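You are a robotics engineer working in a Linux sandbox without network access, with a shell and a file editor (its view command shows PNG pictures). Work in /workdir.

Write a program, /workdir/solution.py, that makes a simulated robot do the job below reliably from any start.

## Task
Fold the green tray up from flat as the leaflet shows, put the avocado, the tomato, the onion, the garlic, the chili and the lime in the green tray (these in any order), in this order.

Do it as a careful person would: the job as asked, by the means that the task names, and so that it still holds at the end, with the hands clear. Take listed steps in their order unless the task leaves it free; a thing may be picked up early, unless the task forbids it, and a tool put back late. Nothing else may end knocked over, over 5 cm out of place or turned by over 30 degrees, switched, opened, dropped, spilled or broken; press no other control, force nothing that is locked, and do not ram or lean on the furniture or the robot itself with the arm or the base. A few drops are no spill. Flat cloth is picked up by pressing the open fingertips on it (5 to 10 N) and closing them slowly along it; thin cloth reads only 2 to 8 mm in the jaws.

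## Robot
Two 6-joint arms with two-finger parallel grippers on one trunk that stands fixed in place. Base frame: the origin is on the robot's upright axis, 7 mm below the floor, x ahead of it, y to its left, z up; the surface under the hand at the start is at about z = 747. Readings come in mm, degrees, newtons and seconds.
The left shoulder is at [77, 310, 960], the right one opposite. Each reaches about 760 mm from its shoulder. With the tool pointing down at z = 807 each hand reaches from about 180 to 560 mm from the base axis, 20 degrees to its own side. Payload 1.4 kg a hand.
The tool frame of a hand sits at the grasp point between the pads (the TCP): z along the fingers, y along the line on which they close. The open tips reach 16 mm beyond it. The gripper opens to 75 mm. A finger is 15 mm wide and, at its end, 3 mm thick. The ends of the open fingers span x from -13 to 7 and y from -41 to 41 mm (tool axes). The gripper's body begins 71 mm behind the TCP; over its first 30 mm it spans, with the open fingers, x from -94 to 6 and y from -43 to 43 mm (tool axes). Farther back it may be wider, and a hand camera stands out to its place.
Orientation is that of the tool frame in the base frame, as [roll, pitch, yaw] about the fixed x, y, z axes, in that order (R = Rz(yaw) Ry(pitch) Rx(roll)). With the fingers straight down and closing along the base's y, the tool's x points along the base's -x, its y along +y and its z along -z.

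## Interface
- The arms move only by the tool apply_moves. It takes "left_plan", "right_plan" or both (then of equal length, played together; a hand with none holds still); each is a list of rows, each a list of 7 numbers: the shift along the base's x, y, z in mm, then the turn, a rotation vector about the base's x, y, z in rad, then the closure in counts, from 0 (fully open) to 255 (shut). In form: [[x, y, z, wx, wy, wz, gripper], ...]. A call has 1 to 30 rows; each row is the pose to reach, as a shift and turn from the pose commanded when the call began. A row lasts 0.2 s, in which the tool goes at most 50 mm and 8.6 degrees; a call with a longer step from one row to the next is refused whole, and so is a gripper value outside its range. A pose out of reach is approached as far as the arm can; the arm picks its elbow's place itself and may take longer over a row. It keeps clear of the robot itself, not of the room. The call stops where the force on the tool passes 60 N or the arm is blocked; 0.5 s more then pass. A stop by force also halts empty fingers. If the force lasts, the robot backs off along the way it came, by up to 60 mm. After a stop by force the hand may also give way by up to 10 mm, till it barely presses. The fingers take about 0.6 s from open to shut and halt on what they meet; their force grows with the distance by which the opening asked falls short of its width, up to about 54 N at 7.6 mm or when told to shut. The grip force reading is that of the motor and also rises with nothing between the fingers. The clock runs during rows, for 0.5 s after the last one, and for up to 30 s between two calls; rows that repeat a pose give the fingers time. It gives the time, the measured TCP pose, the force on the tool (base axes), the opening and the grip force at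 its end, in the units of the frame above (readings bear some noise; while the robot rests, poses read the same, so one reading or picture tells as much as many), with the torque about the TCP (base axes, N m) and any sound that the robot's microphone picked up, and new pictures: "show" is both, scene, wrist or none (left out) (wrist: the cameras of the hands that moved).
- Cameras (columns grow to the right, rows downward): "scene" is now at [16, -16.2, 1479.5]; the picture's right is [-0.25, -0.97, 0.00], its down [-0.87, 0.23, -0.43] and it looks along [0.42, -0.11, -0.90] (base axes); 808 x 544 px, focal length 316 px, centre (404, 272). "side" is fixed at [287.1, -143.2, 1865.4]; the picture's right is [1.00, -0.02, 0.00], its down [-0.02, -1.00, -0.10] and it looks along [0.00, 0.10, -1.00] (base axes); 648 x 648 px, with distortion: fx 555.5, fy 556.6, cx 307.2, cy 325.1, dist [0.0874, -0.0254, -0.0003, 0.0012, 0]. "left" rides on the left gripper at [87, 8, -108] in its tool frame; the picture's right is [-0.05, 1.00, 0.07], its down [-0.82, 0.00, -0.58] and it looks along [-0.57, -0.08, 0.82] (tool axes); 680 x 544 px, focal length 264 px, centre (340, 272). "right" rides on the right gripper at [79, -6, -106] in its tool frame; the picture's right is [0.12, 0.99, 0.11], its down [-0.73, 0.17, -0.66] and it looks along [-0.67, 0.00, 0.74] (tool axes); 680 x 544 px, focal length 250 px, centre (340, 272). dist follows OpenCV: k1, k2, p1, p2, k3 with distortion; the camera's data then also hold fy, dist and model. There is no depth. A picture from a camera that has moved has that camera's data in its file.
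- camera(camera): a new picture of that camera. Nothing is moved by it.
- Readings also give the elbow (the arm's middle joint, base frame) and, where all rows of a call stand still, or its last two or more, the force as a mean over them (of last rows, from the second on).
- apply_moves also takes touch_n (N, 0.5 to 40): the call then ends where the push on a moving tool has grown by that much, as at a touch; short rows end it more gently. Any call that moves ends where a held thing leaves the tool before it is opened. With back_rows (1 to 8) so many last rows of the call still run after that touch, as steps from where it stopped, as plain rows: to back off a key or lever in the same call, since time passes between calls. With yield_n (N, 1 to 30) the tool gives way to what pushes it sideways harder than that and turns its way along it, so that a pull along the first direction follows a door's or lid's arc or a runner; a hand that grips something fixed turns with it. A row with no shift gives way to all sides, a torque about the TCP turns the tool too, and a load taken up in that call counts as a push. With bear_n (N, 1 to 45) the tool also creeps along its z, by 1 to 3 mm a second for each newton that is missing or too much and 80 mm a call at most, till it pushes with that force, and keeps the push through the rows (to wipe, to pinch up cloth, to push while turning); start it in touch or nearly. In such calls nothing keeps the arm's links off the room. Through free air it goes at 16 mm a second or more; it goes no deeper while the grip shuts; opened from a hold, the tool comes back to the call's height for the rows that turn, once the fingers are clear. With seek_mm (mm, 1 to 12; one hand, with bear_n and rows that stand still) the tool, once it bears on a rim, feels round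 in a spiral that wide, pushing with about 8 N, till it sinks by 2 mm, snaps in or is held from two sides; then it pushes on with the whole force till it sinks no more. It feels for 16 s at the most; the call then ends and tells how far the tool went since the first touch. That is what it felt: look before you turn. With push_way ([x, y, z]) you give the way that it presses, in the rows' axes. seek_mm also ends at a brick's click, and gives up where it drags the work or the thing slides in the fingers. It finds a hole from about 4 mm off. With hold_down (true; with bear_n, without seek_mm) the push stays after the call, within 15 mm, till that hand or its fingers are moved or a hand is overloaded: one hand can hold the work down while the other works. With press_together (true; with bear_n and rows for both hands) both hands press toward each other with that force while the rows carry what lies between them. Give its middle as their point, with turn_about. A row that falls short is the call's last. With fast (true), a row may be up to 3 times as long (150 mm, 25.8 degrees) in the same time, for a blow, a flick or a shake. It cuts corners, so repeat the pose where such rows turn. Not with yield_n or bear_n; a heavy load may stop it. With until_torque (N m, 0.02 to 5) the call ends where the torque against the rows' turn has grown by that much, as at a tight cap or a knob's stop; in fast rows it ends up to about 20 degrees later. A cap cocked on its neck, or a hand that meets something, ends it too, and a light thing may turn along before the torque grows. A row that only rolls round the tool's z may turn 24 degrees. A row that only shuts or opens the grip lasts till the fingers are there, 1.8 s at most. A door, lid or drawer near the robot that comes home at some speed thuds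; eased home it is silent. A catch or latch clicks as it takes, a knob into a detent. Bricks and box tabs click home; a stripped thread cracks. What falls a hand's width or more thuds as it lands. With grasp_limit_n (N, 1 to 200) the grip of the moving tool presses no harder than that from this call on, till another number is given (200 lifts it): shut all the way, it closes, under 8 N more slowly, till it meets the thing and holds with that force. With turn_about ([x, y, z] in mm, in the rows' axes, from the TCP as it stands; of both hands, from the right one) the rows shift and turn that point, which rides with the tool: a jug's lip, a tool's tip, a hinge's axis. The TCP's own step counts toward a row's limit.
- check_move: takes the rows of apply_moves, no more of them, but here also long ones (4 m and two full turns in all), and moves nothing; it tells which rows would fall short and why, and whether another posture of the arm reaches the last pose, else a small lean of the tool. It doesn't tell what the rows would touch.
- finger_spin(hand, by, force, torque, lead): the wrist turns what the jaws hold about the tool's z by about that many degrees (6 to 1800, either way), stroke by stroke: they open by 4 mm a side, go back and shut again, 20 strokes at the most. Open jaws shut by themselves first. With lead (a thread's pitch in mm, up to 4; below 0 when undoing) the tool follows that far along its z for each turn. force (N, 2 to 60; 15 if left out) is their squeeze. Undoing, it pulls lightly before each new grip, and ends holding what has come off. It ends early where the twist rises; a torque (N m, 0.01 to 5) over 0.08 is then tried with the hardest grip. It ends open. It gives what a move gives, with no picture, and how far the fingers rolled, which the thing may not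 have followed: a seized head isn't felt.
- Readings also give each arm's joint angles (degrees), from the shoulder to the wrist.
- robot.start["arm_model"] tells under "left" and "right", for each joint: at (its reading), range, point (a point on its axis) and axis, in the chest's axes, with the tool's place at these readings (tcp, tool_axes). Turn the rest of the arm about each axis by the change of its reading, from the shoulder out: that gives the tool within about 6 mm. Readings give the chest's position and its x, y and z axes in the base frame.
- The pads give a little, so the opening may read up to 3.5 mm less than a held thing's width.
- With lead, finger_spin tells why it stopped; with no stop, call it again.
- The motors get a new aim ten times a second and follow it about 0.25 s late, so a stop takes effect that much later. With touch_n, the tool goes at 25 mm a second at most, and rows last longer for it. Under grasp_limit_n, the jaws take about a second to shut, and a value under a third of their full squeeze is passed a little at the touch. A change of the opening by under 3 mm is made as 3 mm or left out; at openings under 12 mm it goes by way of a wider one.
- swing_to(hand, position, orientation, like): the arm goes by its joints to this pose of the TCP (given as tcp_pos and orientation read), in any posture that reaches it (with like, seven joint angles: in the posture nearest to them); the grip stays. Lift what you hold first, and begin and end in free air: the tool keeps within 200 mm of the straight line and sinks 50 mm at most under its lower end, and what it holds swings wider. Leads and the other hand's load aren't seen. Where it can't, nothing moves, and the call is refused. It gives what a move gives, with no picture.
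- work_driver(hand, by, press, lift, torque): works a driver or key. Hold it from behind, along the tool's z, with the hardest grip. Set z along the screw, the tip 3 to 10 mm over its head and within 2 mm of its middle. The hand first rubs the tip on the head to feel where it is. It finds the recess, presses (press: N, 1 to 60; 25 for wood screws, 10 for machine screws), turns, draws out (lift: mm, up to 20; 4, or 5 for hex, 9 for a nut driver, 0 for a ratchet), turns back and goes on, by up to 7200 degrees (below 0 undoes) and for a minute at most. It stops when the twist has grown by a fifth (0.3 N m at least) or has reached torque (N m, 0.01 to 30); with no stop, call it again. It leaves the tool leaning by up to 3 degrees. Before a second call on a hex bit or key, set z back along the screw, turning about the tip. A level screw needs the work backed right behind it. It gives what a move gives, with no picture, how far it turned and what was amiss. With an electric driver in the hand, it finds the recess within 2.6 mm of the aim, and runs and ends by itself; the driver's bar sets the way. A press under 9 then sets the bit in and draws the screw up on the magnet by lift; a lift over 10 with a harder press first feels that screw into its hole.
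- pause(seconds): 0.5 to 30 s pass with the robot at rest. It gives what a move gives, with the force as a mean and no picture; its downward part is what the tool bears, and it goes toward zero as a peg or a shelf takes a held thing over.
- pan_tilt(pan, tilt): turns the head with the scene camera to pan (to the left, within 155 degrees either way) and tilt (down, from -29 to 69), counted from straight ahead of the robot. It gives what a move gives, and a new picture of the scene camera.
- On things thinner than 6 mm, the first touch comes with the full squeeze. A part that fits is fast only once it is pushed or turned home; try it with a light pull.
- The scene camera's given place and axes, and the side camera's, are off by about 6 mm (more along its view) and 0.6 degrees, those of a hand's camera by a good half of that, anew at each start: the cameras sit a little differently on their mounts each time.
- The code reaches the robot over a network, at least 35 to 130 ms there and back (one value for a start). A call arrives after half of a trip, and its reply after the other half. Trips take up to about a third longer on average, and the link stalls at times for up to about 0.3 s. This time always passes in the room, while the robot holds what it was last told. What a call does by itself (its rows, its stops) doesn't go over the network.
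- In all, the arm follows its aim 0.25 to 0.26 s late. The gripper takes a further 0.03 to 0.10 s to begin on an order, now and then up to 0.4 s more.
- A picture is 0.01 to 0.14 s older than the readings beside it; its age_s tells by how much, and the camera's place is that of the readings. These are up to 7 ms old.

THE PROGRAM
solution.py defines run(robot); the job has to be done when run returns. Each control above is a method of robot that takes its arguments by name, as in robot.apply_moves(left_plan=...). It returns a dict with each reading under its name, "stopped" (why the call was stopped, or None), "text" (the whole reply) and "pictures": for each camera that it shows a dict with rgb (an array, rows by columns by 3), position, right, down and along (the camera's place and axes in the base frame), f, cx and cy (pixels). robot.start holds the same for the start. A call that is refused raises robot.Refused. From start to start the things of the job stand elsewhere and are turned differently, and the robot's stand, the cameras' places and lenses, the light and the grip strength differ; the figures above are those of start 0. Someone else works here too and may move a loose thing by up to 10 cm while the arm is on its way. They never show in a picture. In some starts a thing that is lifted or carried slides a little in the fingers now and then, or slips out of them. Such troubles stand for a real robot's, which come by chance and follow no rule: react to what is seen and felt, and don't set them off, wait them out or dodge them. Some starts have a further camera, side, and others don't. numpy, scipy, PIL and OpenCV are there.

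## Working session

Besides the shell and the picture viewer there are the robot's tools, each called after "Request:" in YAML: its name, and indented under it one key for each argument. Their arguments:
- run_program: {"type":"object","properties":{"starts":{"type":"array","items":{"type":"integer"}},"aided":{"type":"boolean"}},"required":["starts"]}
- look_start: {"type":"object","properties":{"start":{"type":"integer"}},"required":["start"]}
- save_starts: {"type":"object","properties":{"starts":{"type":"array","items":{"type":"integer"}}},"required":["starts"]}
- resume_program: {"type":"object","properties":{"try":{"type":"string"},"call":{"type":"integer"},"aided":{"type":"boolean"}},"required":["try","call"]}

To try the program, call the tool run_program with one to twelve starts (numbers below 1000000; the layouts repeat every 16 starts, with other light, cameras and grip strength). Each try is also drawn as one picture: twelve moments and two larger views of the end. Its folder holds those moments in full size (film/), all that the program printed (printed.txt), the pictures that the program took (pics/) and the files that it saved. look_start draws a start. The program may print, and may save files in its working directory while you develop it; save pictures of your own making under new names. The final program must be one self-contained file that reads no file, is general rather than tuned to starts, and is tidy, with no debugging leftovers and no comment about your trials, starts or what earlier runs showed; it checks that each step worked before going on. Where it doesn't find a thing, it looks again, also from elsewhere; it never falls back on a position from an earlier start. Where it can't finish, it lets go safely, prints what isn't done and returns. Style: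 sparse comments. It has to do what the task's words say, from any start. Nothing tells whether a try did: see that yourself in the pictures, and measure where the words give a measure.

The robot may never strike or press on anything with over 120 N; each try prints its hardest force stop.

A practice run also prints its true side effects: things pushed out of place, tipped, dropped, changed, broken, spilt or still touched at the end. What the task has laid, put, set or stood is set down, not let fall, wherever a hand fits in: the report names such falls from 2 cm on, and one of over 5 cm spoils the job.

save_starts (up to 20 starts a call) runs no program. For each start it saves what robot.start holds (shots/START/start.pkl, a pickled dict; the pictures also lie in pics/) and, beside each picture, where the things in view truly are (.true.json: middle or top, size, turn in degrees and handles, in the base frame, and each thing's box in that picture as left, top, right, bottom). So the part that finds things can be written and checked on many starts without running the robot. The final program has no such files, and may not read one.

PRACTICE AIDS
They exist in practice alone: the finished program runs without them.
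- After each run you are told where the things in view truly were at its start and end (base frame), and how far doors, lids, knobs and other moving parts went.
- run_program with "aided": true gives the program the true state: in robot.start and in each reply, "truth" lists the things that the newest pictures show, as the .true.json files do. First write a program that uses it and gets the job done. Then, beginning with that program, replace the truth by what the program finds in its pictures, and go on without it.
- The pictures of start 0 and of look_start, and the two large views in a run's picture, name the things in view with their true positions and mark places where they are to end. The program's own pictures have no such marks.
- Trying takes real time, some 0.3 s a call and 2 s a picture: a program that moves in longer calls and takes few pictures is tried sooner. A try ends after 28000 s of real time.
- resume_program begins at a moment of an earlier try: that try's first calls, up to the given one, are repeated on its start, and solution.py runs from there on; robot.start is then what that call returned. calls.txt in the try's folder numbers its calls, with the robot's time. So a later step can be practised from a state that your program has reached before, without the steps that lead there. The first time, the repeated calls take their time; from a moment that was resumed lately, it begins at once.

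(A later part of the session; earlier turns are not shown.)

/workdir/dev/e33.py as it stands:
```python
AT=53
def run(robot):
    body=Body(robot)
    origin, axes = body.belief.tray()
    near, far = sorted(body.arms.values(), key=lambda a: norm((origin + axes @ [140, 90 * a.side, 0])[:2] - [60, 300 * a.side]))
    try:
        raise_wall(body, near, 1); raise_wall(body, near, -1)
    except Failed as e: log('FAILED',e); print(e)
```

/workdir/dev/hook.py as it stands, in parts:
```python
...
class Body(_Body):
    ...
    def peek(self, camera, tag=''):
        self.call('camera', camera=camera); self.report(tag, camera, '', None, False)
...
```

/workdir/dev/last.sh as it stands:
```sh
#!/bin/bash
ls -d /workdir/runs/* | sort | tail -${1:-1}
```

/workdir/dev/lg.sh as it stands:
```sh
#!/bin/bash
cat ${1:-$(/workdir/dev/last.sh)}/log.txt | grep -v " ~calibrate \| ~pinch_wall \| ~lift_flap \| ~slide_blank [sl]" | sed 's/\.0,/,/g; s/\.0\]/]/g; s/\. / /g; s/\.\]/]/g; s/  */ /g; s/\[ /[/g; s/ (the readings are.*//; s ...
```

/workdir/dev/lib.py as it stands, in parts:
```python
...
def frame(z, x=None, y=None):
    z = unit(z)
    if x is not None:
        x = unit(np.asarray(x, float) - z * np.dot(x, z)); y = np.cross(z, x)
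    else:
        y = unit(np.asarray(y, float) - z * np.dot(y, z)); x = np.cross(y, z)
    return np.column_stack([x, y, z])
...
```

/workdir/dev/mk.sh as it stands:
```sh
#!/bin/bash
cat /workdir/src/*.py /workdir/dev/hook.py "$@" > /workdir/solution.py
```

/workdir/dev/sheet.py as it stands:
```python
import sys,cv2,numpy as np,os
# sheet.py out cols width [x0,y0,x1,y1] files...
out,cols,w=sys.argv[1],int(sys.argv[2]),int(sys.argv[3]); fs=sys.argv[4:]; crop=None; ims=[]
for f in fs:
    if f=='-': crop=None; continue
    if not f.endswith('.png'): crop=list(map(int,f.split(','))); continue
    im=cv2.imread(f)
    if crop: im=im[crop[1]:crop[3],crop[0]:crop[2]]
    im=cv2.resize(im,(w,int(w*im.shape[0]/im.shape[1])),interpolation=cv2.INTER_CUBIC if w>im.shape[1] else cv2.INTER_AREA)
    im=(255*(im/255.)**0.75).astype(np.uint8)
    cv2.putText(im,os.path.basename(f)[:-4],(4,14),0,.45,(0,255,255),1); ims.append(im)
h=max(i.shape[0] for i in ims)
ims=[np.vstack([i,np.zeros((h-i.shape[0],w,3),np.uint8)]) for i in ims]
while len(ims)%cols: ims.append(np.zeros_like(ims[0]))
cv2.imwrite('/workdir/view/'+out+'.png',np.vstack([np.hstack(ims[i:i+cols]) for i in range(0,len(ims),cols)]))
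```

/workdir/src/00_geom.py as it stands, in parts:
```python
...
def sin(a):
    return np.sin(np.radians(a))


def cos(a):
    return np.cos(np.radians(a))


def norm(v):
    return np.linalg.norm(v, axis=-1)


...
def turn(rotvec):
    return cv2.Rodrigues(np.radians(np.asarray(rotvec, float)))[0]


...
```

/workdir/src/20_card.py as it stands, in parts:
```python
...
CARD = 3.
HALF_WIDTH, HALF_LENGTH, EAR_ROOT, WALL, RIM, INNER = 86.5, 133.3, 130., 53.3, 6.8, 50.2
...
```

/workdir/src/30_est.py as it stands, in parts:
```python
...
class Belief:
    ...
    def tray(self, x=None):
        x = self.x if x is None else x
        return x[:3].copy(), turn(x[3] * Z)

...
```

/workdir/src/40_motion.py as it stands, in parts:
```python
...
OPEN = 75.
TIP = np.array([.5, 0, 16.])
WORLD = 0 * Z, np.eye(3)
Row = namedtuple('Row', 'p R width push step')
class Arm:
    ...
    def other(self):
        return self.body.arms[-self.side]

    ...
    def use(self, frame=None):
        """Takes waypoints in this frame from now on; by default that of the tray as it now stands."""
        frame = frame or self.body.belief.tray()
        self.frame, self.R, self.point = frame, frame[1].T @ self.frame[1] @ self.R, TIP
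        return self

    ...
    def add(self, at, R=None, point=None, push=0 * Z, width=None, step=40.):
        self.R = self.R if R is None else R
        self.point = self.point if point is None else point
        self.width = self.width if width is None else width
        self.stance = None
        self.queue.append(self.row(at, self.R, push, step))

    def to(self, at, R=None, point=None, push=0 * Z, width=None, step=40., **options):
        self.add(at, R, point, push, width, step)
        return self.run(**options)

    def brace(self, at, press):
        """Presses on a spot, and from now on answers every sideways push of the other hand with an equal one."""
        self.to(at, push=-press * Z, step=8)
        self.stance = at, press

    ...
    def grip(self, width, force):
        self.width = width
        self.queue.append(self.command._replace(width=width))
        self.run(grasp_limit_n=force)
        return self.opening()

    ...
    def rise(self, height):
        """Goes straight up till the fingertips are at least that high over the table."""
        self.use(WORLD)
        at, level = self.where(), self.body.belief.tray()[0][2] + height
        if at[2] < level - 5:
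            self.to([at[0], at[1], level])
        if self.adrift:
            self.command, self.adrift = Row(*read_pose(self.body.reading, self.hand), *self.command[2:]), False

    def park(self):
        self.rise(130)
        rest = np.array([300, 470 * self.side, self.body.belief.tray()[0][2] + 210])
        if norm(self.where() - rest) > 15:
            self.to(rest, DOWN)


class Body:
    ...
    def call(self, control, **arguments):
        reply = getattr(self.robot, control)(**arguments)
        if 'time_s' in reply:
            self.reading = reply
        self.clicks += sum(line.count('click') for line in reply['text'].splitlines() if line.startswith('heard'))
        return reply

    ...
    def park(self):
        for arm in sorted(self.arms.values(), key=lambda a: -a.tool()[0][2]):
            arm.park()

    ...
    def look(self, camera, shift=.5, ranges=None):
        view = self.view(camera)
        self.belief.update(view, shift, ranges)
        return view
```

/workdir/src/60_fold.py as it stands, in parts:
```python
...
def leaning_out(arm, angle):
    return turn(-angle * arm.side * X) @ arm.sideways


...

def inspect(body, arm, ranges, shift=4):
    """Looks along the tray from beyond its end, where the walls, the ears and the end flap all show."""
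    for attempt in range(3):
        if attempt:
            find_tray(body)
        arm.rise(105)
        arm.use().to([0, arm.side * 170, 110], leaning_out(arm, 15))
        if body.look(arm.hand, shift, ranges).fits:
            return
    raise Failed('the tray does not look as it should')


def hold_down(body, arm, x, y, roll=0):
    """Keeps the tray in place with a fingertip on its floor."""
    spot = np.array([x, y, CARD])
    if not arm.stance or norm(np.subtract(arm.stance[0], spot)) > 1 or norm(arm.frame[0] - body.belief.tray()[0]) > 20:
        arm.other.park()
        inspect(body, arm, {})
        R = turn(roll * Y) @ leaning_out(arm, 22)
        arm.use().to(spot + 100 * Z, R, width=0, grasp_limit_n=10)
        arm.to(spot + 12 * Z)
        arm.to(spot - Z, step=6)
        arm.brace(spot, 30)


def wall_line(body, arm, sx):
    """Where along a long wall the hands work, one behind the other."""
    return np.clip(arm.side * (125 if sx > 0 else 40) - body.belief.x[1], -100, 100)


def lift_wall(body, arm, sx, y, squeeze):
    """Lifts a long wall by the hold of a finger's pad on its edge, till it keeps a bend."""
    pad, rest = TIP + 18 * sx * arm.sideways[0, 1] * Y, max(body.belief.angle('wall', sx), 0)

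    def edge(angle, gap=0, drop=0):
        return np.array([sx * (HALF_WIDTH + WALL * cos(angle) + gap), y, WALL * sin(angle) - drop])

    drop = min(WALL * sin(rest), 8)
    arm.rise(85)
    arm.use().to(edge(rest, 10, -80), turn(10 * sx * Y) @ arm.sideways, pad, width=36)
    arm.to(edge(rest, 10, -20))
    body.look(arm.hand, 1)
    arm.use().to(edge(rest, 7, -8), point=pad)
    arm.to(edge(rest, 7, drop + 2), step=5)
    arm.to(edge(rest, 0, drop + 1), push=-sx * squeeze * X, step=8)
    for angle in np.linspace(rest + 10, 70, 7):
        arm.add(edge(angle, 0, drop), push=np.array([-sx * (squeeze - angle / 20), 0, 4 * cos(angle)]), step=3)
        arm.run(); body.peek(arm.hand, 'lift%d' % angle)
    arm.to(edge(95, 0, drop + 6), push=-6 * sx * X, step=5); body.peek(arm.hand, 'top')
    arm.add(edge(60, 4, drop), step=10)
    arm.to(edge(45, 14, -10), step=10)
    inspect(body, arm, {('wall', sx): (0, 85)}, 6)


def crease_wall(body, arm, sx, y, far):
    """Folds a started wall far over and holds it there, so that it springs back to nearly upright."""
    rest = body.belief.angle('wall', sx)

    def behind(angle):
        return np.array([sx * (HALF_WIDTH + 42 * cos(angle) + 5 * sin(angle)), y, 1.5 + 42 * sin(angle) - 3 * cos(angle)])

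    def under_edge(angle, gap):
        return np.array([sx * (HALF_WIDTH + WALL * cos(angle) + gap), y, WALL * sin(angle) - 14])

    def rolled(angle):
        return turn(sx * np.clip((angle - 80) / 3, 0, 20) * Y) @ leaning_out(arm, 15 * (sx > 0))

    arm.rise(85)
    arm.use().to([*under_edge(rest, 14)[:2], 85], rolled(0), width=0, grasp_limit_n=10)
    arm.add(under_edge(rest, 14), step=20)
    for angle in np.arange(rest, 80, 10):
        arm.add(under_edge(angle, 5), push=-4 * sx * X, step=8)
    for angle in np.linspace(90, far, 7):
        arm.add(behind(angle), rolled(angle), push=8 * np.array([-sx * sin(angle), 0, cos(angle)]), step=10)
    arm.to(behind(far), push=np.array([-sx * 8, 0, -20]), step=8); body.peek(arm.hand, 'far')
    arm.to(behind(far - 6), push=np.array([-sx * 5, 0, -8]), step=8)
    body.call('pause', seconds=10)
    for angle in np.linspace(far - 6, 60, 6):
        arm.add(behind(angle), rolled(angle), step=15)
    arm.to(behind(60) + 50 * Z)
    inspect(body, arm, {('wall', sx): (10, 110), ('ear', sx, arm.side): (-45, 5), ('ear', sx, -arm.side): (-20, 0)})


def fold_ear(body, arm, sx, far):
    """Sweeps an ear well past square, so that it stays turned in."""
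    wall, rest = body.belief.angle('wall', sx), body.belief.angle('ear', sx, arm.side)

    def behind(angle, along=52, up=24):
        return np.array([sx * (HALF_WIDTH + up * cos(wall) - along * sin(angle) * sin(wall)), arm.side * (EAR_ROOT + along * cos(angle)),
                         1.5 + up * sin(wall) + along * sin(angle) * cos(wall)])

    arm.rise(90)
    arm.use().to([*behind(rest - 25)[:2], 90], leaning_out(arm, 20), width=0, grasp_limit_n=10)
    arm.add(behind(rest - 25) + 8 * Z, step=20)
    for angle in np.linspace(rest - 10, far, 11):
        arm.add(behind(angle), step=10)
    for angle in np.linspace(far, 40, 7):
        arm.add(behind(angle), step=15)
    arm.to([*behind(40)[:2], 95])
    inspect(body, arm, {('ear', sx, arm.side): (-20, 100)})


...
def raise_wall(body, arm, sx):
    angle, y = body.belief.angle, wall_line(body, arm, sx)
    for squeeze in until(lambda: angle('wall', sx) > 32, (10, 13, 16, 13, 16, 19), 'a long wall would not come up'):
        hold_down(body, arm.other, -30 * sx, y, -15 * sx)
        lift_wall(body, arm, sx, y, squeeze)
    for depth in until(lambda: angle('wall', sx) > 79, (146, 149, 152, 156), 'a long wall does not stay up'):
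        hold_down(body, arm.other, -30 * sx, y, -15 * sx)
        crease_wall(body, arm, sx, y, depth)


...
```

```bash
cd /workdir && dev/lg.sh
```

```text
resumed /workdir/runs/058_start16/state2.pk 53
#55 hold_down l 416/7 T[384 -24 751 -5]
 #60 right hand OOR: row 11 (row 11: joint 4 at its end (1 is at the shoulder); short by 23.0 mm and 5.0 degrees)
#62 ~lift_wall r 258/11 T[384 -25 751 -5] tip[129 -126 27] w36 F[-4 -2 1]
#67 lift10 r tip[76 -130 26] w36 F[1 -1 -1]
 #68 right hand OOR: row 2 (row 2: joint 4 at its end (1 is at the shoulder); short by 4.0 mm and 0.0 degrees)
#69 lift20 r tip[76 -130 29] w36 F[0 0 -1]
#71 lift30 r tip[75 -130 37] w36 F[2 1 -2]
#73 lift40 r tip[72 -130 43] w36 F[2 1 0]
#75 lift50 r tip[69 -129 49] w36 F[2 1 0]
#77 lift60 r tip[64 -129 53] w36 F[4 3 0]
#79 lift70 r tip[58 -127 56] w36 F[2 1 -1]
#81 top r tip[39 -128 52] w36 F[2 1 0]
 #84 the left forearm leant on something, up to 13 N
#85 lift_wall r 312/12 B1(0) T[385 -23 750 -5] tip[41 -162 116] w36 F[14 6 -3]
 #86 right hand OOR: row 4 (row 4: joint 4 at its end (1 is at the shoulder); short by 12.0 mm and 2.0 degrees) | the left forearm leant on something,
#88 ~lift_wall r 230/8 T[384 -23 750 -5] tip[130 -111 22] w36 F[-2 0 1]
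 #91 right hand OOR: row 8 (row 8: joint 4 at its end (1 is at the shoulder); short by 7.0 mm and 2.0 degrees)
#93 lift10 r tip[70 -117 22] w36 F[2 0 -1]
#95 lift20 r tip[70 -117 31] w36 F[3 1 -1]
#97 lift30 r tip[71 -115 38] w36 F[5 2 -1]
#99 lift40 r tip[69 -115 45] w36 F[4 1 1]
#101 lift50 r tip[65 -115 51] w36 F[3 1 0]
#103 lift60 r tip[59 -114 55] w36 F[2 1 0]
#105 lift70 r tip[54 -114 58] w36 F[1 1 0]
#107 top r tip[49 -111 51] w36 F[-3 -2 0]
 #110 the left forearm leant on something, up to 17 N
#111 lift_wall r 313/11 B-0(0) T[382 -28 750 -6] tip[45 -152 112] w36 F[12 8 -11]
 #112 right hand OOR: row 4 (row 4: joint 4 at its end (1 is at the shoulder); short by 12.0 mm and 2.0 degrees) | the left forearm leant on something
#114 ~lift_wall r 229/6 T[381 -27 750 -6] tip[136 -106 23] w36 F[-1 -1 1]
 #117 right hand OOR: row 9 (row 9: joint 4 at its end (1 is at the shoulder); short by 6.0 mm and 2.0 degrees)
#119 lift10 r tip[74 -113 25] w36 F[3 1 1]
#121 lift20 r tip[74 -113 34] w36 F[2 1 0]
#123 lift30 r tip[74 -112 40] w36 F[5 2 -1]
#125 lift40 r tip[72 -111 47] w36 F[2 1 -1]
#127 lift50 r tip[68 -111 53] w36 F[4 3 -1]
#129 lift60 r tip[61 -111 57] w36 F[-3 -1 0]
#131 lift70 r tip[56 -111 59] w36 F[3 1 0]
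#133 top r tip[67 -105 49] w36 F[3 2 0]
 #136 the left forearm leant on something, up to 17 N
#137 lift_wall r 310/11 B-0(0) T[380 -27 750 -6] tip[48 -159 116] w36 F[15 6 -3]
 #138 right hand OOR: row 4 (row 4: joint 4 at its end (1 is at the shoulder); short by 10.0 mm and 1.0 degrees) | the left forearm leant on something
#140 ~lift_wall r 229/6 T[379 -27 750 -6] tip[138 -109 22] w36 F[-4 -2 0]
 #144 right hand OOR: row 5 (row 5: joint 4 at its end (1 is at the shoulder); short by 4.0 mm and 0.0 degrees)
#145 lift10 r tip[66 -116 21] w36 F[-2 -2 -1]
#147 lift20 r tip[67 -115 29] w36 F[4 1 0]
#149 lift30 r tip[66 -116 36] w36 F[1 1 0]
#151 lift40 r tip[63 -114 44] w36 F[3 2 0]
#153 lift50 r tip[60 -114 50] w36 F[5 3 -2]
#155 lift60 r tip[54 -114 53] w36 F[5 2 0]
#157 lift70 r tip[47 -114 55] w36 F[3 1 0]
#159 top r tip[43 -111 49] w36 F[2 2 0]
 #162 the left forearm leant on something, up to 19 N
#163 lift_wall r 316/12 B-0(0) T[377 -32 749 -7] tip[50 -149 119] w36 F[14 7 -4]
 #164 right hand OOR: row 4 (row 4: joint 4 at its end (1 is at the shoulder); short by 12.0 mm and 2.0 degrees) | the left forearm leant on something
#166 ~lift_wall r 233/4 T[377 -32 749 -7] tip[142 -104 25] w36 F[0 0 0]
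 #170 right hand OOR: row 4 (row 4: joint 4 at its end (1 is at the shoulder); short by 4.0 mm and 0.0 degrees)
#171 lift10 r tip[51 -116 23] w36 F[4 2 -1]
#173 lift20 r tip[50 -116 32] w36 F[3 0 -2]
#175 lift30 r tip[50 -115 39] w36 F[3 2 0]
#177 lift40 r tip[46 -116 46] w36 F[3 2 0]
#179 lift50 r tip[42 -115 51] w36 F[0 -1 0]
#181 lift60 r tip[37 -115 55] w36 F[2 0 -1]
#183 lift70 r tip[36 -113 57] w36 F[4 2 0]
#185 top r tip[42 -109 48] w36 F[4 0 3]
 #188 right hand OOR: row 3 (row 3:  the other arm; short by 4.0 mm and 0.0 degrees) | the left forearm leant on something, up to 16 N
#189 lift_wall r 313/11 B-0(0) T[379 -26 749 -6] tip[44 -157 121] w36 F[13 9 -3]
 #190 right hand OOR: row 4 (row 4: joint 4 at its end (1 is at the shoulder); short by 13.0 mm and 3.0 degrees) | the left forearm leant on something
#192 ~lift_wall r 258/16 T[380 -27 749 -7] tip[94 -124 17] w36 F[2 1 0]
 #195 right hand OOR: row 10 (row 10: joint 4 at its end (1 is at the shoulder); short by 7.0 mm and 2.0 degrees)
```

```bash
cd /workdir && head -16 runs/059_start16/moves.txt; ls runs/059_start16/pics | grep png | head; ls runs/059_start16/film; python3 dev/sheet.py a 3 480 $(ls runs/059_start16/pics/*right.png | sed -n 1,3p) $(ls runs/059_start16/film/*.png | sed -n 2,4p)
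```

```text
#54 inspect l [ -1 171 108] w0.0 g37 [-1  1  1]
#56 hold_down l [-31 -99 105] w0.0 g36 [-2  4 -1]
#57 hold_down l [ -30 -101   17] w0.0 g36 [ 0 -1  1]
#58 hold_down l [ -30 -101    4] w0.0 g37 [-2  2  3]
#59 hold_down l [ -29 -105    4] w0.0 g37 [ 2 -3 27]
#60 lift_wall r [ 120 -130   84] w36.1 g0 [-3 -1 -1]
#61 lift_wall r [ 129 -127   28] w36.1 g0 [-4 -2  1]
#63 lift_wall r [ 131 -125   17] w36.1 g0 [4 1 0]
#64 lift_wall r [ 131 -125    7] w36.1 g0 [2 2 1]
#65 lift_wall l [ -9 -96   5] w0.0 g36 [-2  0 21]
#65 lift_wall r [  78 -128   13] w36.1 g0 [ 1  0 -1]
#66 lift_wall l [-10 -96   5] w0.0 g36 [-4 -1 22]
#66 lift_wall r [  76 -130   26] w36.1 g0 [ 1 -1 -1]
#68 lift_wall l [ -9 -97   6] w0.0 g36 [-2 -1 23]
#68 lift_wall r [  76 -130   29] w36.1 g0 [ 0  0 -1]
#70 lift_wall l [ -8 -97   6] w0.0 g36 [-1 -1 23]
064_scene.png
066_left.png
075_right.png
081_right.png
084_right.png
086_right.png
088_right.png
090_right.png
093_right.png
095_right.png
00_0s.png
01_22s.png
02_42s.png
03_55s.png
04_77s.png
05_94s.png
06_111s.png
07_132s.png
08_156s.png
09_174s.png
10_207s.png
11_237s.png
```

View /workdir/view/a.png

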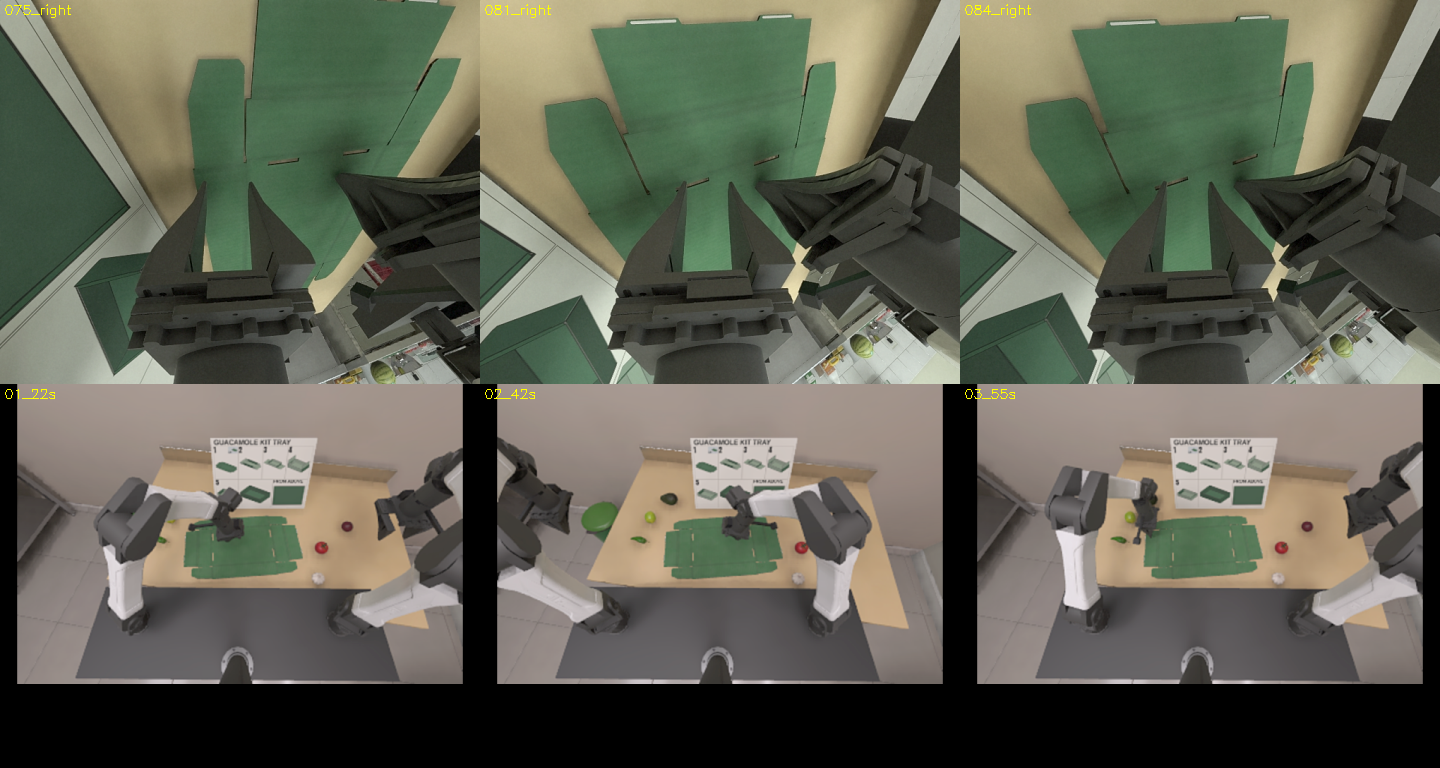

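```bash
cd /workdir && python3 - <<'EOF'
p='/workdir/src/60_fold.py'; s=open(p).read()
s=s.replace('''def inspect(body, arm, ranges, shift=4):''','''def inspect(body, arm, ranges, x=0):''')
s=s.replace('''        arm.use().to([0, arm.side * 170, 110], leaning_out(arm, 15))
        if body.look(arm.hand, shift, ranges).fits:''','''        arm.use().to([x, arm.side * 170, 110], leaning_out(arm, 15))
        if body.look(arm.hand, 6, ranges).fits:''')
s=s.replace("TIP + 18 * sx * arm.sideways[0, 1] * Y, max","TIP + 35 * sx * arm.sideways[0, 1] * Y, max")
s=s.replace("turn(10 * sx * Y) @ arm.sideways, pad, width=36)","turn(5 * sx * Y) @ arm.sideways, pad, width=70)")
s=s.replace("inspect(body, arm, {('wall', sx): (0, 85)}, 6)","inspect(body, arm, {('wall', sx): (0, 85)}, 90 * sx)")
s=s.replace("('ear', sx, -arm.side): (-20, 0)})","('ear', sx, -arm.side): (-20, 0)}, 90 * sx)")
s=s.replace("    arm.to(edge(rest, 7, drop + 2), step=5)\n    arm.to(edge(rest, 0, drop + 1), push=-sx * squeeze * X, step=8)\n",
"    arm.to(edge(rest, 7, drop), push=-6 * (rest < 5) * Z, step=5)\n    arm.to(edge(rest, 0, drop), push=-sx * squeeze * X - 4 * (rest < 5) * Z, step=8); body.peek(arm.hand, 'push')\n")
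s=s.replace("(10, 13, 16, 13, 16, 19)","(10, 14)")
open(p,'w').write(s)
EOF
dev/mk.sh dev/e33.py
```

```text
(no output)
```

Request:
resume_program:
  try: "058_start16"
  call: 53
  aided: true

```text
start 16: the program ran to its end; ended at 231 s after 122 calls; force stops 0; side effects: kit tray is still touched; picture: runs/060_start16/film.png
truly, at the start (base frame, mm): green tray middle [370.0, -15.0, 748.0], turned -85.0 degrees; avocado middle [597.0, 242.0, 775.0], turned 74.0 degrees; green tray inside top [374.0, -14.0, 750.0], turned -85.0 degrees; tomato middle [350.0, -342.0, 767.0], turned -90.0 degrees; onion middle [455.0, -477.0, 772.0], turned -125.0 degrees; garlic middle [223.0, -307.0, 768.0], turned -151.0 degrees; chili middle [387.0, 342.0, 758.0], turned -102.0 degrees; lime middle [492.0, 311.0, 770.0], turned 25.0 degrees; green tray right front ear middle [272.0, -192.0, 748.0], turned to 0.0 degrees (shut 90.0, open 0.0); green tray right outer wall middle [383.0, -174.0, 748.0], turned to 0.0 degrees (shut 90.0, open 0.0); green tray right wall top middle [385.0, -204.0, 748.0], turned to 0.0 degrees (shut 90.0, open 0.0); green tray front wall middle [257.0, -24.0, 748.0], turned to 0.0 degrees (shut 90.0, open 0.0); green tray right inner wall middle [388.0, -233.0, 748.0], turned to 0.0 degrees (shut 90.0, open 0.0); green tray right back ear middle [495.0, -174.0, 748.0], turned to 0.0 degrees (shut 90.0, open 0.0); green tray back wall middle [482.0, -5.0, 748.0], turned to 0.0 degrees (shut 90.0, open 0.0); green tray left inner wall middle [352.0, 204.0, 748.0], turned to 0.0 degrees (shut 90.0, open 0.0)
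truly, at the end (base frame, mm): green tray middle [369.0, 6.0, 748.0], turned -97.0 degrees; avocado middle [597.0, 242.0, 775.0], turned 74.0 degrees; green tray inside top [373.0, 5.0, 750.0], turned -97.0 degrees; tomato middle [350.0, -342.0, 767.0], turned -90.0 degrees; onion middle [455.0, -477.0, 772.0], turned -125.0 degrees; garlic middle [223.0, -307.0, 768.0], turned -151.0 degrees; chili middle [387.0, 342.0, 758.0], turned -102.0 degrees; lime middle [492.0, 311.0, 770.0], turned 25.0 degrees; green tray back wall middle [455.0, -5.0, 775.0], turned to 88.8 degrees (shut 90.0, open 0.0); green tray right outer wall middle [350.0, -153.0, 748.0], turned to 0.0 degrees (shut 90.0, open 0.0); green tray front wall middle [257.0, 19.0, 748.0], turned to 0.0 degrees (shut 90.0, open 0.0); green tray right front ear middle [237.0, -149.0, 748.0], turned to 0.0 degrees (shut 90.0, open 0.0); green tray right wall top middle [346.0, -183.0, 748.0], turned to -0.1 degrees (shut 90.0, open 0.0); green tray right inner wall middle [342.0, -212.0, 748.0], turned to 0.0 degrees (shut 90.0, open 0.0); green tray right back ear middle [458.0, -168.0, 773.0], turned to -35.5 degrees (shut 90.0, open 0.0); green tray left outer wall middle [389.0, 164.0, 748.0], turned to 0.0 degrees (shut 90.0, open 0.0)
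truly, parts that move: green tray right front ear turns from 90 (shut) to 0 (open) degrees: 0 at the start, 0 to 0 on the way, 0 at the end; green tray right outer wall turns from 90 (shut) to 0 (open) degrees: 0 at the start, 0 to 0.1 on the way, 0 at the end; green tray right wall top turns from 90 (shut) to 0 (open) degrees: 0 at the start, -0.1 to 0 on the way, -0.1 at the end; green tray front wall turns from 90 (shut) to 0 (open) degrees: 0 at the start, 0 to 0 on the way, 0 at the end; green tray right inner wall turns from 90 (shut) to 0 (open) degrees: 0 at the start, 0 to 0 on the way, 0 at the end; green tray right back ear turns from 90 (shut) to 0 (open) degrees: 0 at the start, -74.8 to 0 on the way, -35.5 at the end; green tray back wall turns from 90 (shut) to 0 (open) degrees: 0 at the start, 0 to 160.1 on the way, 88.8 at the end; green tray left inner wall turns from 90 (shut) to 0 (open) degrees: 0 at the start, 0 to 0 on the way, 0 at the end
the right arm was stopped: stopped in row 4 (left hand): the arm was blocked (hand on something outside); the commanded pose is now the measured one
```

```bash
cd /workdir && dev/lg.sh; head -22 $(dev/last.sh)/moves.txt | tail -18
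```

```text
resumed /workdir/runs/059_start16/state2.pk 53
#55 hold_down l 418/6 T[383 -25 751 -5]
#62 ~lift_wall r 242/11 T[384 -25 751 -5] tip[150 -99 21] w70 F[3 1 -1]
#66 push r tip[151 -97 6] w71 F[13 0 8]
#68 lift10 r B(9) tip[145 -99 10] w71 F[8 0 -3]
#70 lift20 r B(16) tip[145 -97 19] w71 F[14 2 -4]
#72 lift30 r B(27) tip[140 -99 27] w71 F[12 0 -3]
#74 lift40 r B(11) tip[92 -109 35] w70 F[2 2 -1]
#76 lift50 r tip[83 -109 42] w70 F[3 2 -1]
#78 lift60 r tip[77 -108 45] w70 F[2 2 0]
#80 lift70 r tip[72 -107 49] w70 F[3 1 0]
#82 top r tip[72 -103 53] w70 F[9 -1 8]
#86 lift_wall r 377/33 B10(11) T[391 -19 751 -4] tip[82 -177 109] w70 F[3 1 0]
 #87 right hand OOR: row 3 (row 3: joint 4 at its end (1 is at the shoulder); short by 7.0 mm and 1.0 degrees)
#89 ~lift_wall r 238/5 T[393 -20 751 -4] tip[145 -103 31] w70 F[0 1 1]
#93 push r tip[135 -107 4] w71 F[12 -3 2]
#95 lift19 r B(23) tip[132 -107 15] w71 F[11 0 0]
#97 lift28 r B(30) tip[131 -106 21] w71 F[13 1 0]
#99 lift36 r B(39) tip[125 -106 28] w71 F[12 0 1]
#101 lift44 r B(49) tip[121 -105 35] w71 F[14 2 1]
#103 lift53 r B(57) tip[114 -105 39] w71 F[11 2 1]
#105 lift61 r B(70) tip[101 -106 44] w71 F[7 2 4]
#107 lift70 r B(82) tip[92 -106 48] w71 F[8 2 5]
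#109 top r B(88) tip[86 -106 48] w71 F[8 0 6]
#113 lift_wall r 365/16 B44(44) T[388 -19 751 -5] tip[99 -168 110] w70 F[3 0 0]
#116 far r B(147) rb(-28) tip[47 -99 32] w12 F[5 1 21]
#122 crease_wall r 251/13 B69(69) lb-10 rb-9(-9) T[386 -18 751 -5] tip[93 -168 112] w0 F[3 1 0]
#125 far r B(160) rb(-75) tip[42 -100 24] w0 F[2 -1 14]
#131 crease_wall r 209/59 B85(89) lb-10 rb-35(-36) T[387 -19 751 -5] tip[89 -167 111] w0 F[2 0 -2]
#136 hold_down l 425/40 B89(89) lb-37(-36) T[372 1 751 -7] tip[14 150 110] w0 F[-1 0 1]
 #141 right hand OOR: row 10 (row 10:  the other arm; short by 19.0 mm and 3.0 degrees)
#143 ~lift_wall r 259/2 T[373 3 750 -7] tip[-127 -101 50] w70 F[0 -1 2]
 #146 left hand OOR: row 2 (row 2:  the other arm; short by 6.0 mm and 1.0 degrees)
#147 push r tip[-109 -96 27] w70 F[-1 -2 0]
 #148 right hand OOR: row 2 (row 2:  the other arm; short by 3.0 mm and 0.0 degrees)
#149 lift10 r tip[-108 -96 29] w70 F[1 1 0]
 #150 right hand OOR: row 2 (row 2:  the other arm; short by 5.0 mm and 0.0 degrees)
#151 lift20 r tip[-108 -96 30] w70 F[0 0 -1]
 #152 right hand OOR: row 2 (row 2:  the other arm; short by 5.0 mm and 0.0 degrees)
#153 lift30 r tip[-108 -96 30] w70 F[0 0 0]
 #154 right hand OOR: row 2 (row 2:  the other arm; short by 5.0 mm and 0.0 degrees)
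#155 lift40 r tip[-108 -96 30] w70 F[-1 0 0]
 #156 right hand OOR: row 2 (row 2:  the other arm; short by 5.0 mm and 0.0 degrees)
#157 lift50 r tip[-108 -96 30] w70 F[-1 -1 -1]
 #158 right hand OOR: row 2 (row 2:  the other arm; short by 5.0 mm and 0.0 degrees)
#159 lift60 r tip[-108 -96 30] w70 F[0 1 0]
 #160 right hand OOR: row 2 (row 2:  the other arm; short by 5.0 mm and 0.0 degrees)
#161 lift70 r tip[-108 -96 30] w70 F[0 0 0]
 #162 right hand OOR: row 1 (row 1:  the other arm; short by 4.0 mm and 0.0 degrees)
#163 top r tip[-108 -96 30] w70 F[-1 -1 0]
 #164 right hand OOR: row 8 (row 8:  the robot's body; short by 6.0 mm and 0.0 degrees)
 #165 right hand OOR: row 1 (row 1:  the robot's body; short by 38.0 mm and 0.0 degrees)
#167 lift_wall r 409/23 F-2(0) T[388 -2 750 -7] tip[-103 -166 111] w70 F[1 1 0]
 #168 right hand OOR: row 3 (row 3:  the other arm; short by 23.0 mm and 2.0 degrees)
#170 ~lift_wall r 186/15 T[389 -2 749 -7] tip[-146 -78 32] w70 F[0 0 1]
 #173 left hand OOR: row 7 (row 7:  the other arm; short by 7.0 mm and 2.0 degrees)
#174 push r tip[-90 -69 14] w70 F[1 1 -1]
 #175 stopped in row 4 (left hand): the arm was blocked (hand on something outside); the commanded pose is now the measured one
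FAILED the right arm was stopped: stopped in row 4 (left hand): the arm was blocked (hand on something outside); the commanded pose is now the measure
#59 hold_down l [ -29 -104    3] w0.0 g37 [ 2 -2 27]
#60 lift_wall r [150 -99  83] w70.2 g0 [ 0 -1  1]
#61 lift_wall r [151 -99  21] w70.2 g0 [ 3  1 -1]
#63 lift_wall r [ 149 -100   11] w70.2 g0 [ 0 -1  1]
#64 lift_wall r [148 -98   2] w69.9 g0 [0 1 8]
#65 lift_wall l [-22 -99   3] w0.0 g36 [-6 -1 26]
#65 lift_wall r [151 -97   6] w71.1 g5 [13  0  8]
#67 lift_wall l [-24 -99   3] w0.0 g36 [-6 -1 28]
#67 lift_wall r [145 -99  10] w71.1 g5 [ 8  0 -3]
#69 lift_wall l [-27 -98   2] w0.0 g37 [-6  0 27]
#69 lift_wall r [145 -97  19] w71.1 g5 [14  2 -4]
#71 lift_wall l [-28 -98   2] w0.0 g37 [-6 -1 28]
#71 lift_wall r [140 -99  27] w70.8 g4 [12  0 -3]
#73 lift_wall l [-17 -99   5] w0.0 g36 [-3 -1 26]
#73 lift_wall r [  92 -109   35] w70.2 g0 [ 2  2 -1]
#75 lift_wall l [-17 -99   5] w0.0 g37 [-3 -2 26]
#75 lift_wall r [  83 -109   42] w70.2 g0 [ 3  2 -1]
#77 lift_wall l [-17 -98   5] w0.0 g36 [-3 -1 25]
```

```bash
cd /workdir && grep -A12 "^#133 \|^#132 " $(dev/last.sh)/moves.txt | head -14; python3 dev/sheet.py a 2 700 250,80,650,380 $(ls runs/060_start16/film/*.png | sed -n 10,12p) - $(ls runs/060_start16/pics/*right.png | tail -12 | head -1)
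```

```text
#132 rise r [ 460 -192  881] w0.0 g5 [-1  0 -1]
#133 park r [ 301 -466  963] w0.0 g5 [-1  1  0]
#134 rise l [ 349 -120  854] w0.0 g37 [-1 -1 -1]
#135 inspect l [  1 170 110] w0.0 g37 [-1  0  1]
#137 hold_down l [ 29 -19 104] w0.0 g37 [-5  2  0]
#138 hold_down l [ 31 -20  15] w0.0 g37 [0 0 1]
#139 hold_down l [ 30 -20   3] w0.0 g36 [0 0 4]
#140 hold_down l [ 29 -18   2] w0.0 g36 [-2  1 30]
#141 lift_wall r [-126 -100  109] w69.7 g0 [ 1  0 -1]
#142 lift_wall r [-126 -100   49] w69.7 g0 [ 0 -1  2]
#144 lift_wall r [-123 -100   38] w69.7 g0 [0 0 1]
#145 lift_wall r [-122  -98   27] w69.7 g0 [-1 -1  1]
#146 lift_wall l [ 29 -20   2] w0.0 g36 [ 0 -1 28]
#146 lift_wall r [-109  -96   27] w69.7 g0 [-1 -2  0]
```

View /workdir/view/a.png

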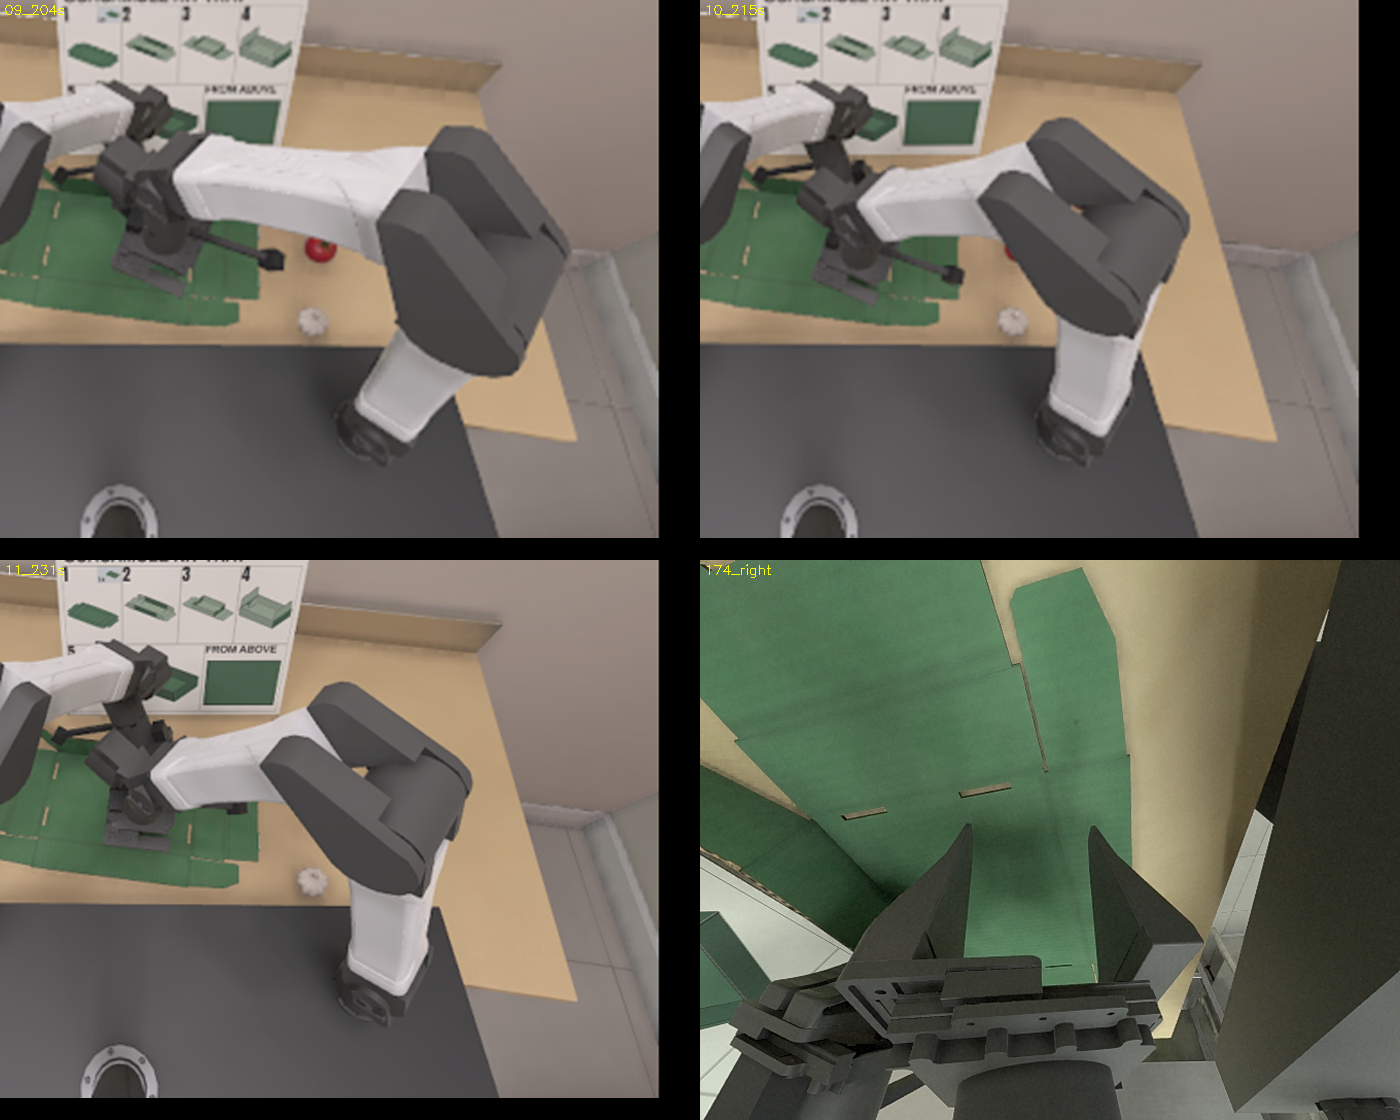

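```bash
cd /workdir && python3 - <<'EOF'
p='/workdir/src/60_fold.py'; s=open(p).read()
a=s.index("def hold_down"); b=s.index("def fold_ear")
s=s[:a]+'''def hold_down(body, arm, x, y, roll=0):
    """Keeps the tray in place with a fingertip on its floor."""
    spot = np.array([x, y, CARD])
    if not arm.stance or norm(np.subtract(arm.stance[0], spot)) > 1 or norm(arm.frame[0] - body.belief.tray()[0]) > 20:
        arm.other.park()
        inspect(body, arm, {})
        arm.use().to(spot + 100 * Z, turn(roll * Y) @ leaning_out(arm, 25), CORNER, width=0, grasp_limit_n=200)
        arm.to(spot + 12 * Z)
        arm.to(spot - Z, step=6)
        arm.brace(spot, 30)


def lift_wall(body, arm, sx, y, squeeze):
    """Lifts a long wall by the hold of a finger's pad on its edge, till it keeps a bend."""
    pad, rest = CORNER + 35 * sx * arm.sideways[0, 1] * Y, max(body.belief.angle('wall', sx), 0)
    drop, onto_table = min(WALL * sin(rest), 10), -4 * (rest < 8) * Z

    def edge(angle, gap, below):
        return np.array([sx * (HALF_WIDTH + WALL * cos(angle) + gap), y, WALL * sin(angle) - below])

    arm.rise(85)
    arm.use().to([*edge(rest, 10, 0)[:2], 85], turn(5 * sx * Y) @ leaning_out(arm, 22), pad, width=70)
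    arm.to(edge(rest, 10, -20))
    body.look(arm.hand, 1)
    arm.use().to(edge(rest, 7, -8), point=pad)
    arm.to(edge(rest, 7, drop), push=1.5 * onto_table, step=5)
    arm.to(edge(rest, 0, drop), push=onto_table - sx * squeeze * X, step=8); body.peek(arm.hand, 'push')
    for angle in np.linspace(rest + 10, 70, 7):
        arm.add(edge(angle, 0, drop), push=np.array([-sx * (squeeze - angle / 20), 0, 4 * cos(angle)]), step=4)
    arm.to(edge(92, 0, drop + 4), push=-6 * sx * X, step=5); body.peek(arm.hand, 'top')
    arm.add(edge(60, 4, drop), step=10)
    arm.to(edge(45, 14, -10), step=10)
    inspect(body, arm, {('wall', sx): (0, 85)}, 70 * sx)


def crease_wall(body, arm, sx, y, far):
    """Folds a started wall far over and holds it there, so that it springs back to nearly upright."""
    rest = body.belief.angle('wall', sx)

    def behind(angle):
        return np.array([sx * (HALF_WIDTH + 42 * cos(angle) + 5 * sin(angle)), y, 1.5 + 42 * sin(angle) - 3 * cos(angle)])

    def under_edge(angle, gap):
        return np.array([sx * (HALF_WIDTH + WALL * cos(angle) + gap), y, WALL * sin(angle) - 14])

    def rolled(angle):
        return turn(sx * np.clip((angle - 80) / 3, 0, 20) * Y) @ leaning_out(arm, 22)

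    arm.rise(85)
    arm.grip(0, 200)
    arm.use().to([*under_edge(rest, 14)[:2], 85], rolled(0), CORNER)
    arm.add(under_edge(rest, 14), step=20)
    for angle in np.arange(rest, 80, 10):
        arm.add(under_edge(angle, 5), push=-4 * sx * X, step=8)
    for angle in np.linspace(90, far, 7):
        arm.add(behind(angle), rolled(angle), push=8 * np.array([-sx * sin(angle), 0, cos(angle)]), step=10)
    arm.to(behind(far), push=np.array([-sx * 6, 0, -14]), step=8); body.peek(arm.hand, 'far')
    body.call('pause', seconds=10); body.peek(arm.hand, 'held')
    for angle in np.linspace(far - 6, 60, 6):
        arm.add(behind(angle), rolled(angle), step=15)
    arm.to(behind(60) + 50 * Z)
    inspect(body, arm, {('wall', sx): (10, 110), ('ear', sx, 1): (-45, 5), ('ear', sx, -1): (-45, 5)}, 70 * sx)


'''+s[b:]
s=s.replace("    angle, y = body.belief.angle, wall_line(body, arm, sx)\n","    angle, y = body.belief.angle, np.clip(arm.side * (100 if sx > 0 else 40) - body.belief.x[1], -100, 100)\n")
s=s.replace("(10, 14)","(10, 12, 14)")
open(p,'w').write(s)
p='/workdir/src/40_motion.py'; s=open(p).read()
s=s.replace("TIP = np.array([.5, 0, 16.])\n","TIP, CORNER = np.array([.5, 0, 16.]), np.array([5, 0, 16.])\n")
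s=s.replace('''high over the table."""
''','''high over the table."""
        if self.stance:
            self.to(self.stance[0] + 4 * Z, step=3)
''')
open(p,'w').write(s)
EOF
dev/mk.sh dev/e33.py
```

```text
(no output)
```

Request:
resume_program:
  try: "058_start16"
  call: 53
  aided: true

```text
start 16: the program ran to its end; ended at 263 s after 111 calls; force stops 0; side effects: kit tray is still touched; picture: runs/061_start16/film.png
truly, at the start (base frame, mm): green tray middle [370.0, -15.0, 748.0], turned -85.0 degrees; avocado middle [597.0, 242.0, 775.0], turned 74.0 degrees; green tray inside top [374.0, -14.0, 750.0], turned -85.0 degrees; tomato middle [350.0, -342.0, 767.0], turned -90.0 degrees; onion middle [455.0, -477.0, 772.0], turned -125.0 degrees; garlic middle [223.0, -307.0, 768.0], turned -151.0 degrees; chili middle [387.0, 342.0, 758.0], turned -102.0 degrees; lime middle [492.0, 311.0, 770.0], turned 25.0 degrees; green tray right front ear middle [272.0, -192.0, 748.0], turned to 0.0 degrees (shut 90.0, open 0.0); green tray right outer wall middle [383.0, -174.0, 748.0], turned to 0.0 degrees (shut 90.0, open 0.0); green tray right wall top middle [385.0, -204.0, 748.0], turned to 0.0 degrees (shut 90.0, open 0.0); green tray front wall middle [257.0, -24.0, 748.0], turned to 0.0 degrees (shut 90.0, open 0.0); green tray right inner wall middle [388.0, -233.0, 748.0], turned to 0.0 degrees (shut 90.0, open 0.0); green tray right back ear middle [495.0, -174.0, 748.0], turned to 0.0 degrees (shut 90.0, open 0.0); green tray back wall middle [482.0, -5.0, 748.0], turned to 0.0 degrees (shut 90.0, open 0.0); green tray left inner wall middle [352.0, 204.0, 748.0], turned to 0.0 degrees (shut 90.0, open 0.0)
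truly, at the end (base frame, mm): green tray middle [344.0, 4.0, 748.0], turned -93.0 degrees; avocado middle [597.0, 242.0, 775.0], turned 74.0 degrees; green tray inside top [348.0, 3.0, 750.0], turned -93.0 degrees; tomato middle [350.0, -342.0, 767.0], turned -90.0 degrees; onion middle [455.0, -477.0, 772.0], turned -125.0 degrees; garlic middle [223.0, -307.0, 768.0], turned -151.0 degrees; chili middle [387.0, 342.0, 758.0], turned -102.0 degrees; lime middle [492.0, 311.0, 770.0], turned 25.0 degrees; green tray back wall middle [428.0, -1.0, 775.0], turned to 93.8 degrees (shut 90.0, open 0.0); green tray right front ear middle [224.0, -158.0, 757.0], turned to 0.1 degrees (shut 90.0, open 0.0); green tray right wall top middle [332.0, -186.0, 748.0], turned to -0.1 degrees (shut 90.0, open 0.0); green tray right outer wall middle [334.0, -156.0, 748.0], turned to 0.1 degrees (shut 90.0, open 0.0); green tray right inner wall middle [331.0, -215.0, 749.0], turned to 0.0 degrees (shut 90.0, open 0.0); green tray front wall middle [233.0, 10.0, 758.0], turned to 20.0 degrees (shut 90.0, open 0.0); green tray right back ear middle [443.0, -164.0, 775.0], turned to -37.8 degrees (shut 90.0, open 0.0); green tray left outer wall middle [354.0, 163.0, 748.0], turned to 0.0 degrees (shut 90.0, open 0.0)
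truly, parts that move: green tray right front ear turns from 90 (shut) to 0 (open) degrees: 0 at the start, 0 to 0.1 on the way, 0.1 at the end; green tray right outer wall turns from 90 (shut) to 0 (open) degrees: 0 at the start, 0 to 0.1 on the way, 0.1 at the end; green tray right wall top turns from 90 (shut) to 0 (open) degrees: 0 at the start, -0.1 to 0 on the way, -0.1 at the end; green tray front wall turns from 90 (shut) to 0 (open) degrees: 0 at the start, 0 to 45 on the way, 20 at the end; green tray right inner wall turns from 90 (shut) to 0 (open) degrees: 0 at the start, 0 to 0 on the way, 0 at the end; green tray right back ear turns from 90 (shut) to 0 (open) degrees: 0 at the start, -68.1 to 0 on the way, -37.8 at the end; green tray back wall turns from 90 (shut) to 0 (open) degrees: 0 at the start, 0 to 157.6 on the way, 93.8 at the end; green tray left inner wall turns from 90 (shut) to 0 (open) degrees: 0 at the start, 0 to 0 on the way, 0 at the end
a long wall would not come up
```

```bash
cd /workdir && dev/lg.sh
```

```text
resumed /workdir/runs/060_start16/state2.pk 53
#55 hold_down l 418/6 T[383 -25 751 -5]
#62 ~lift_wall r 303/20 T[383 -24 751 -5] tip[152 -77 21] w70 F[1 0 2]
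#66 push r tip[148 -78 5] w71 F[10 -2 9]
#68 top r B(5) tip[62 -80 48] w70 F[6 -1 2]
#72 lift_wall r 373/19 B4(5) T[389 -19 752 -4] tip[61 -174 110] w70 F[2 1 0]
#75 ~lift_wall r 289/29 T[390 -19 751 -4] tip[148 -76 25] w70 F[-5 -2 0]
#79 push r tip[146 -79 4] w71 F[13 -2 7]
#81 top r B(77) tip[98 -75 52] w71 F[8 -1 6]
#85 lift_wall r 381/15 B37(38) T[384 -16 751 -3] tip[74 -172 110] w70 F[3 1 0]
#89 far r B(144) rb(-20) tip[61 -76 27] w0 F[6 -1 14]
#91 held r B(147) rb(-28) tip[60 -77 25] w0 F[6 -1 12]
#95 crease_wall r 221/74 B66(87) lb-20 rb-15(-13) T[382 -15 751 -3] tip[73 -170 110] w0 F[4 2 0]
#99 far r B(156) rb(-62) tip[45 -78 25] w0 F[3 0 10]
#101 held r B(158) rb(-68) tip[43 -78 23] w0 F[3 -1 8]
#105 crease_wall r 263/6 B94(94) lb-20 rb-39(-38) T[382 -16 751 -3] tip[70 -170 109] w0 F[0 0 -1]
#111 hold_down l 408/55 lb-39(-38) T[380 -18 751 -4]
#118 ~lift_wall r 176/25 T[382 -18 751 -4] tip[-151 -26 21] w70 F[0 -1 1]
#122 push r tip[-147 -33 -1] w71 F[-13 -2 5]
 #123 right hand OOR: row 12 (row 12:  the other arm; short by 7.0 mm and 0.0 degrees)
#124 top r F(30) tip[-138 -30 25] w71 F[-9 0 -4]
 #126 right hand OOR: row 1 (row 1:  the robot's body; short by 20.0 mm and 0.0 degrees)
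#128 lift_wall r 396/27 F9(10) T[367 -9 750 -3] tip[-58 -176 112] w70 F[-2 -1 -1]
#131 ~lift_wall r 183/36 T[367 -9 750 -3] tip[-150 -24 28] w70 F[-2 -1 0]
#135 push r tip[-140 -25 1] w71 F[-14 -2 2]
 #136 right hand OOR: row 10 (row 10:  the other arm; short by 4.0 mm and 0.0 degrees)
#137 top r F(45) tip[-126 -25 29] w71 F[-10 -2 -1]
#141 lift_wall r 401/19 F19(20) T[362 -7 750 -3] tip[-62 -172 114] w70 F[0 0 -1]
#147 hold_down l 408/57 T[358 -6 750 -4]
#154 ~lift_wall r 173/42 T[358 -6 750 -4] tip[-147 -21 42] w70 F[0 0 2]
#158 push r F(22) tip[-135 -23 12] w71 F[-15 -1 5]
 #159 right hand OOR: row 7 (row 7:  the other arm; short by 4.0 mm and 0.0 degrees)
#160 top r F(40) tip[-126 -21 26] w71 F[-12 -1 2]
 #162 right hand OOR: row 1 (row 1:  the robot's body; short by 26.0 mm and 0.0 degrees)
#164 lift_wall r 394/20 F19(20) T[346 3 750 -3] tip[-60 -175 110] w70 F[0 1 -1]
FAILED a long wall would not come up
```

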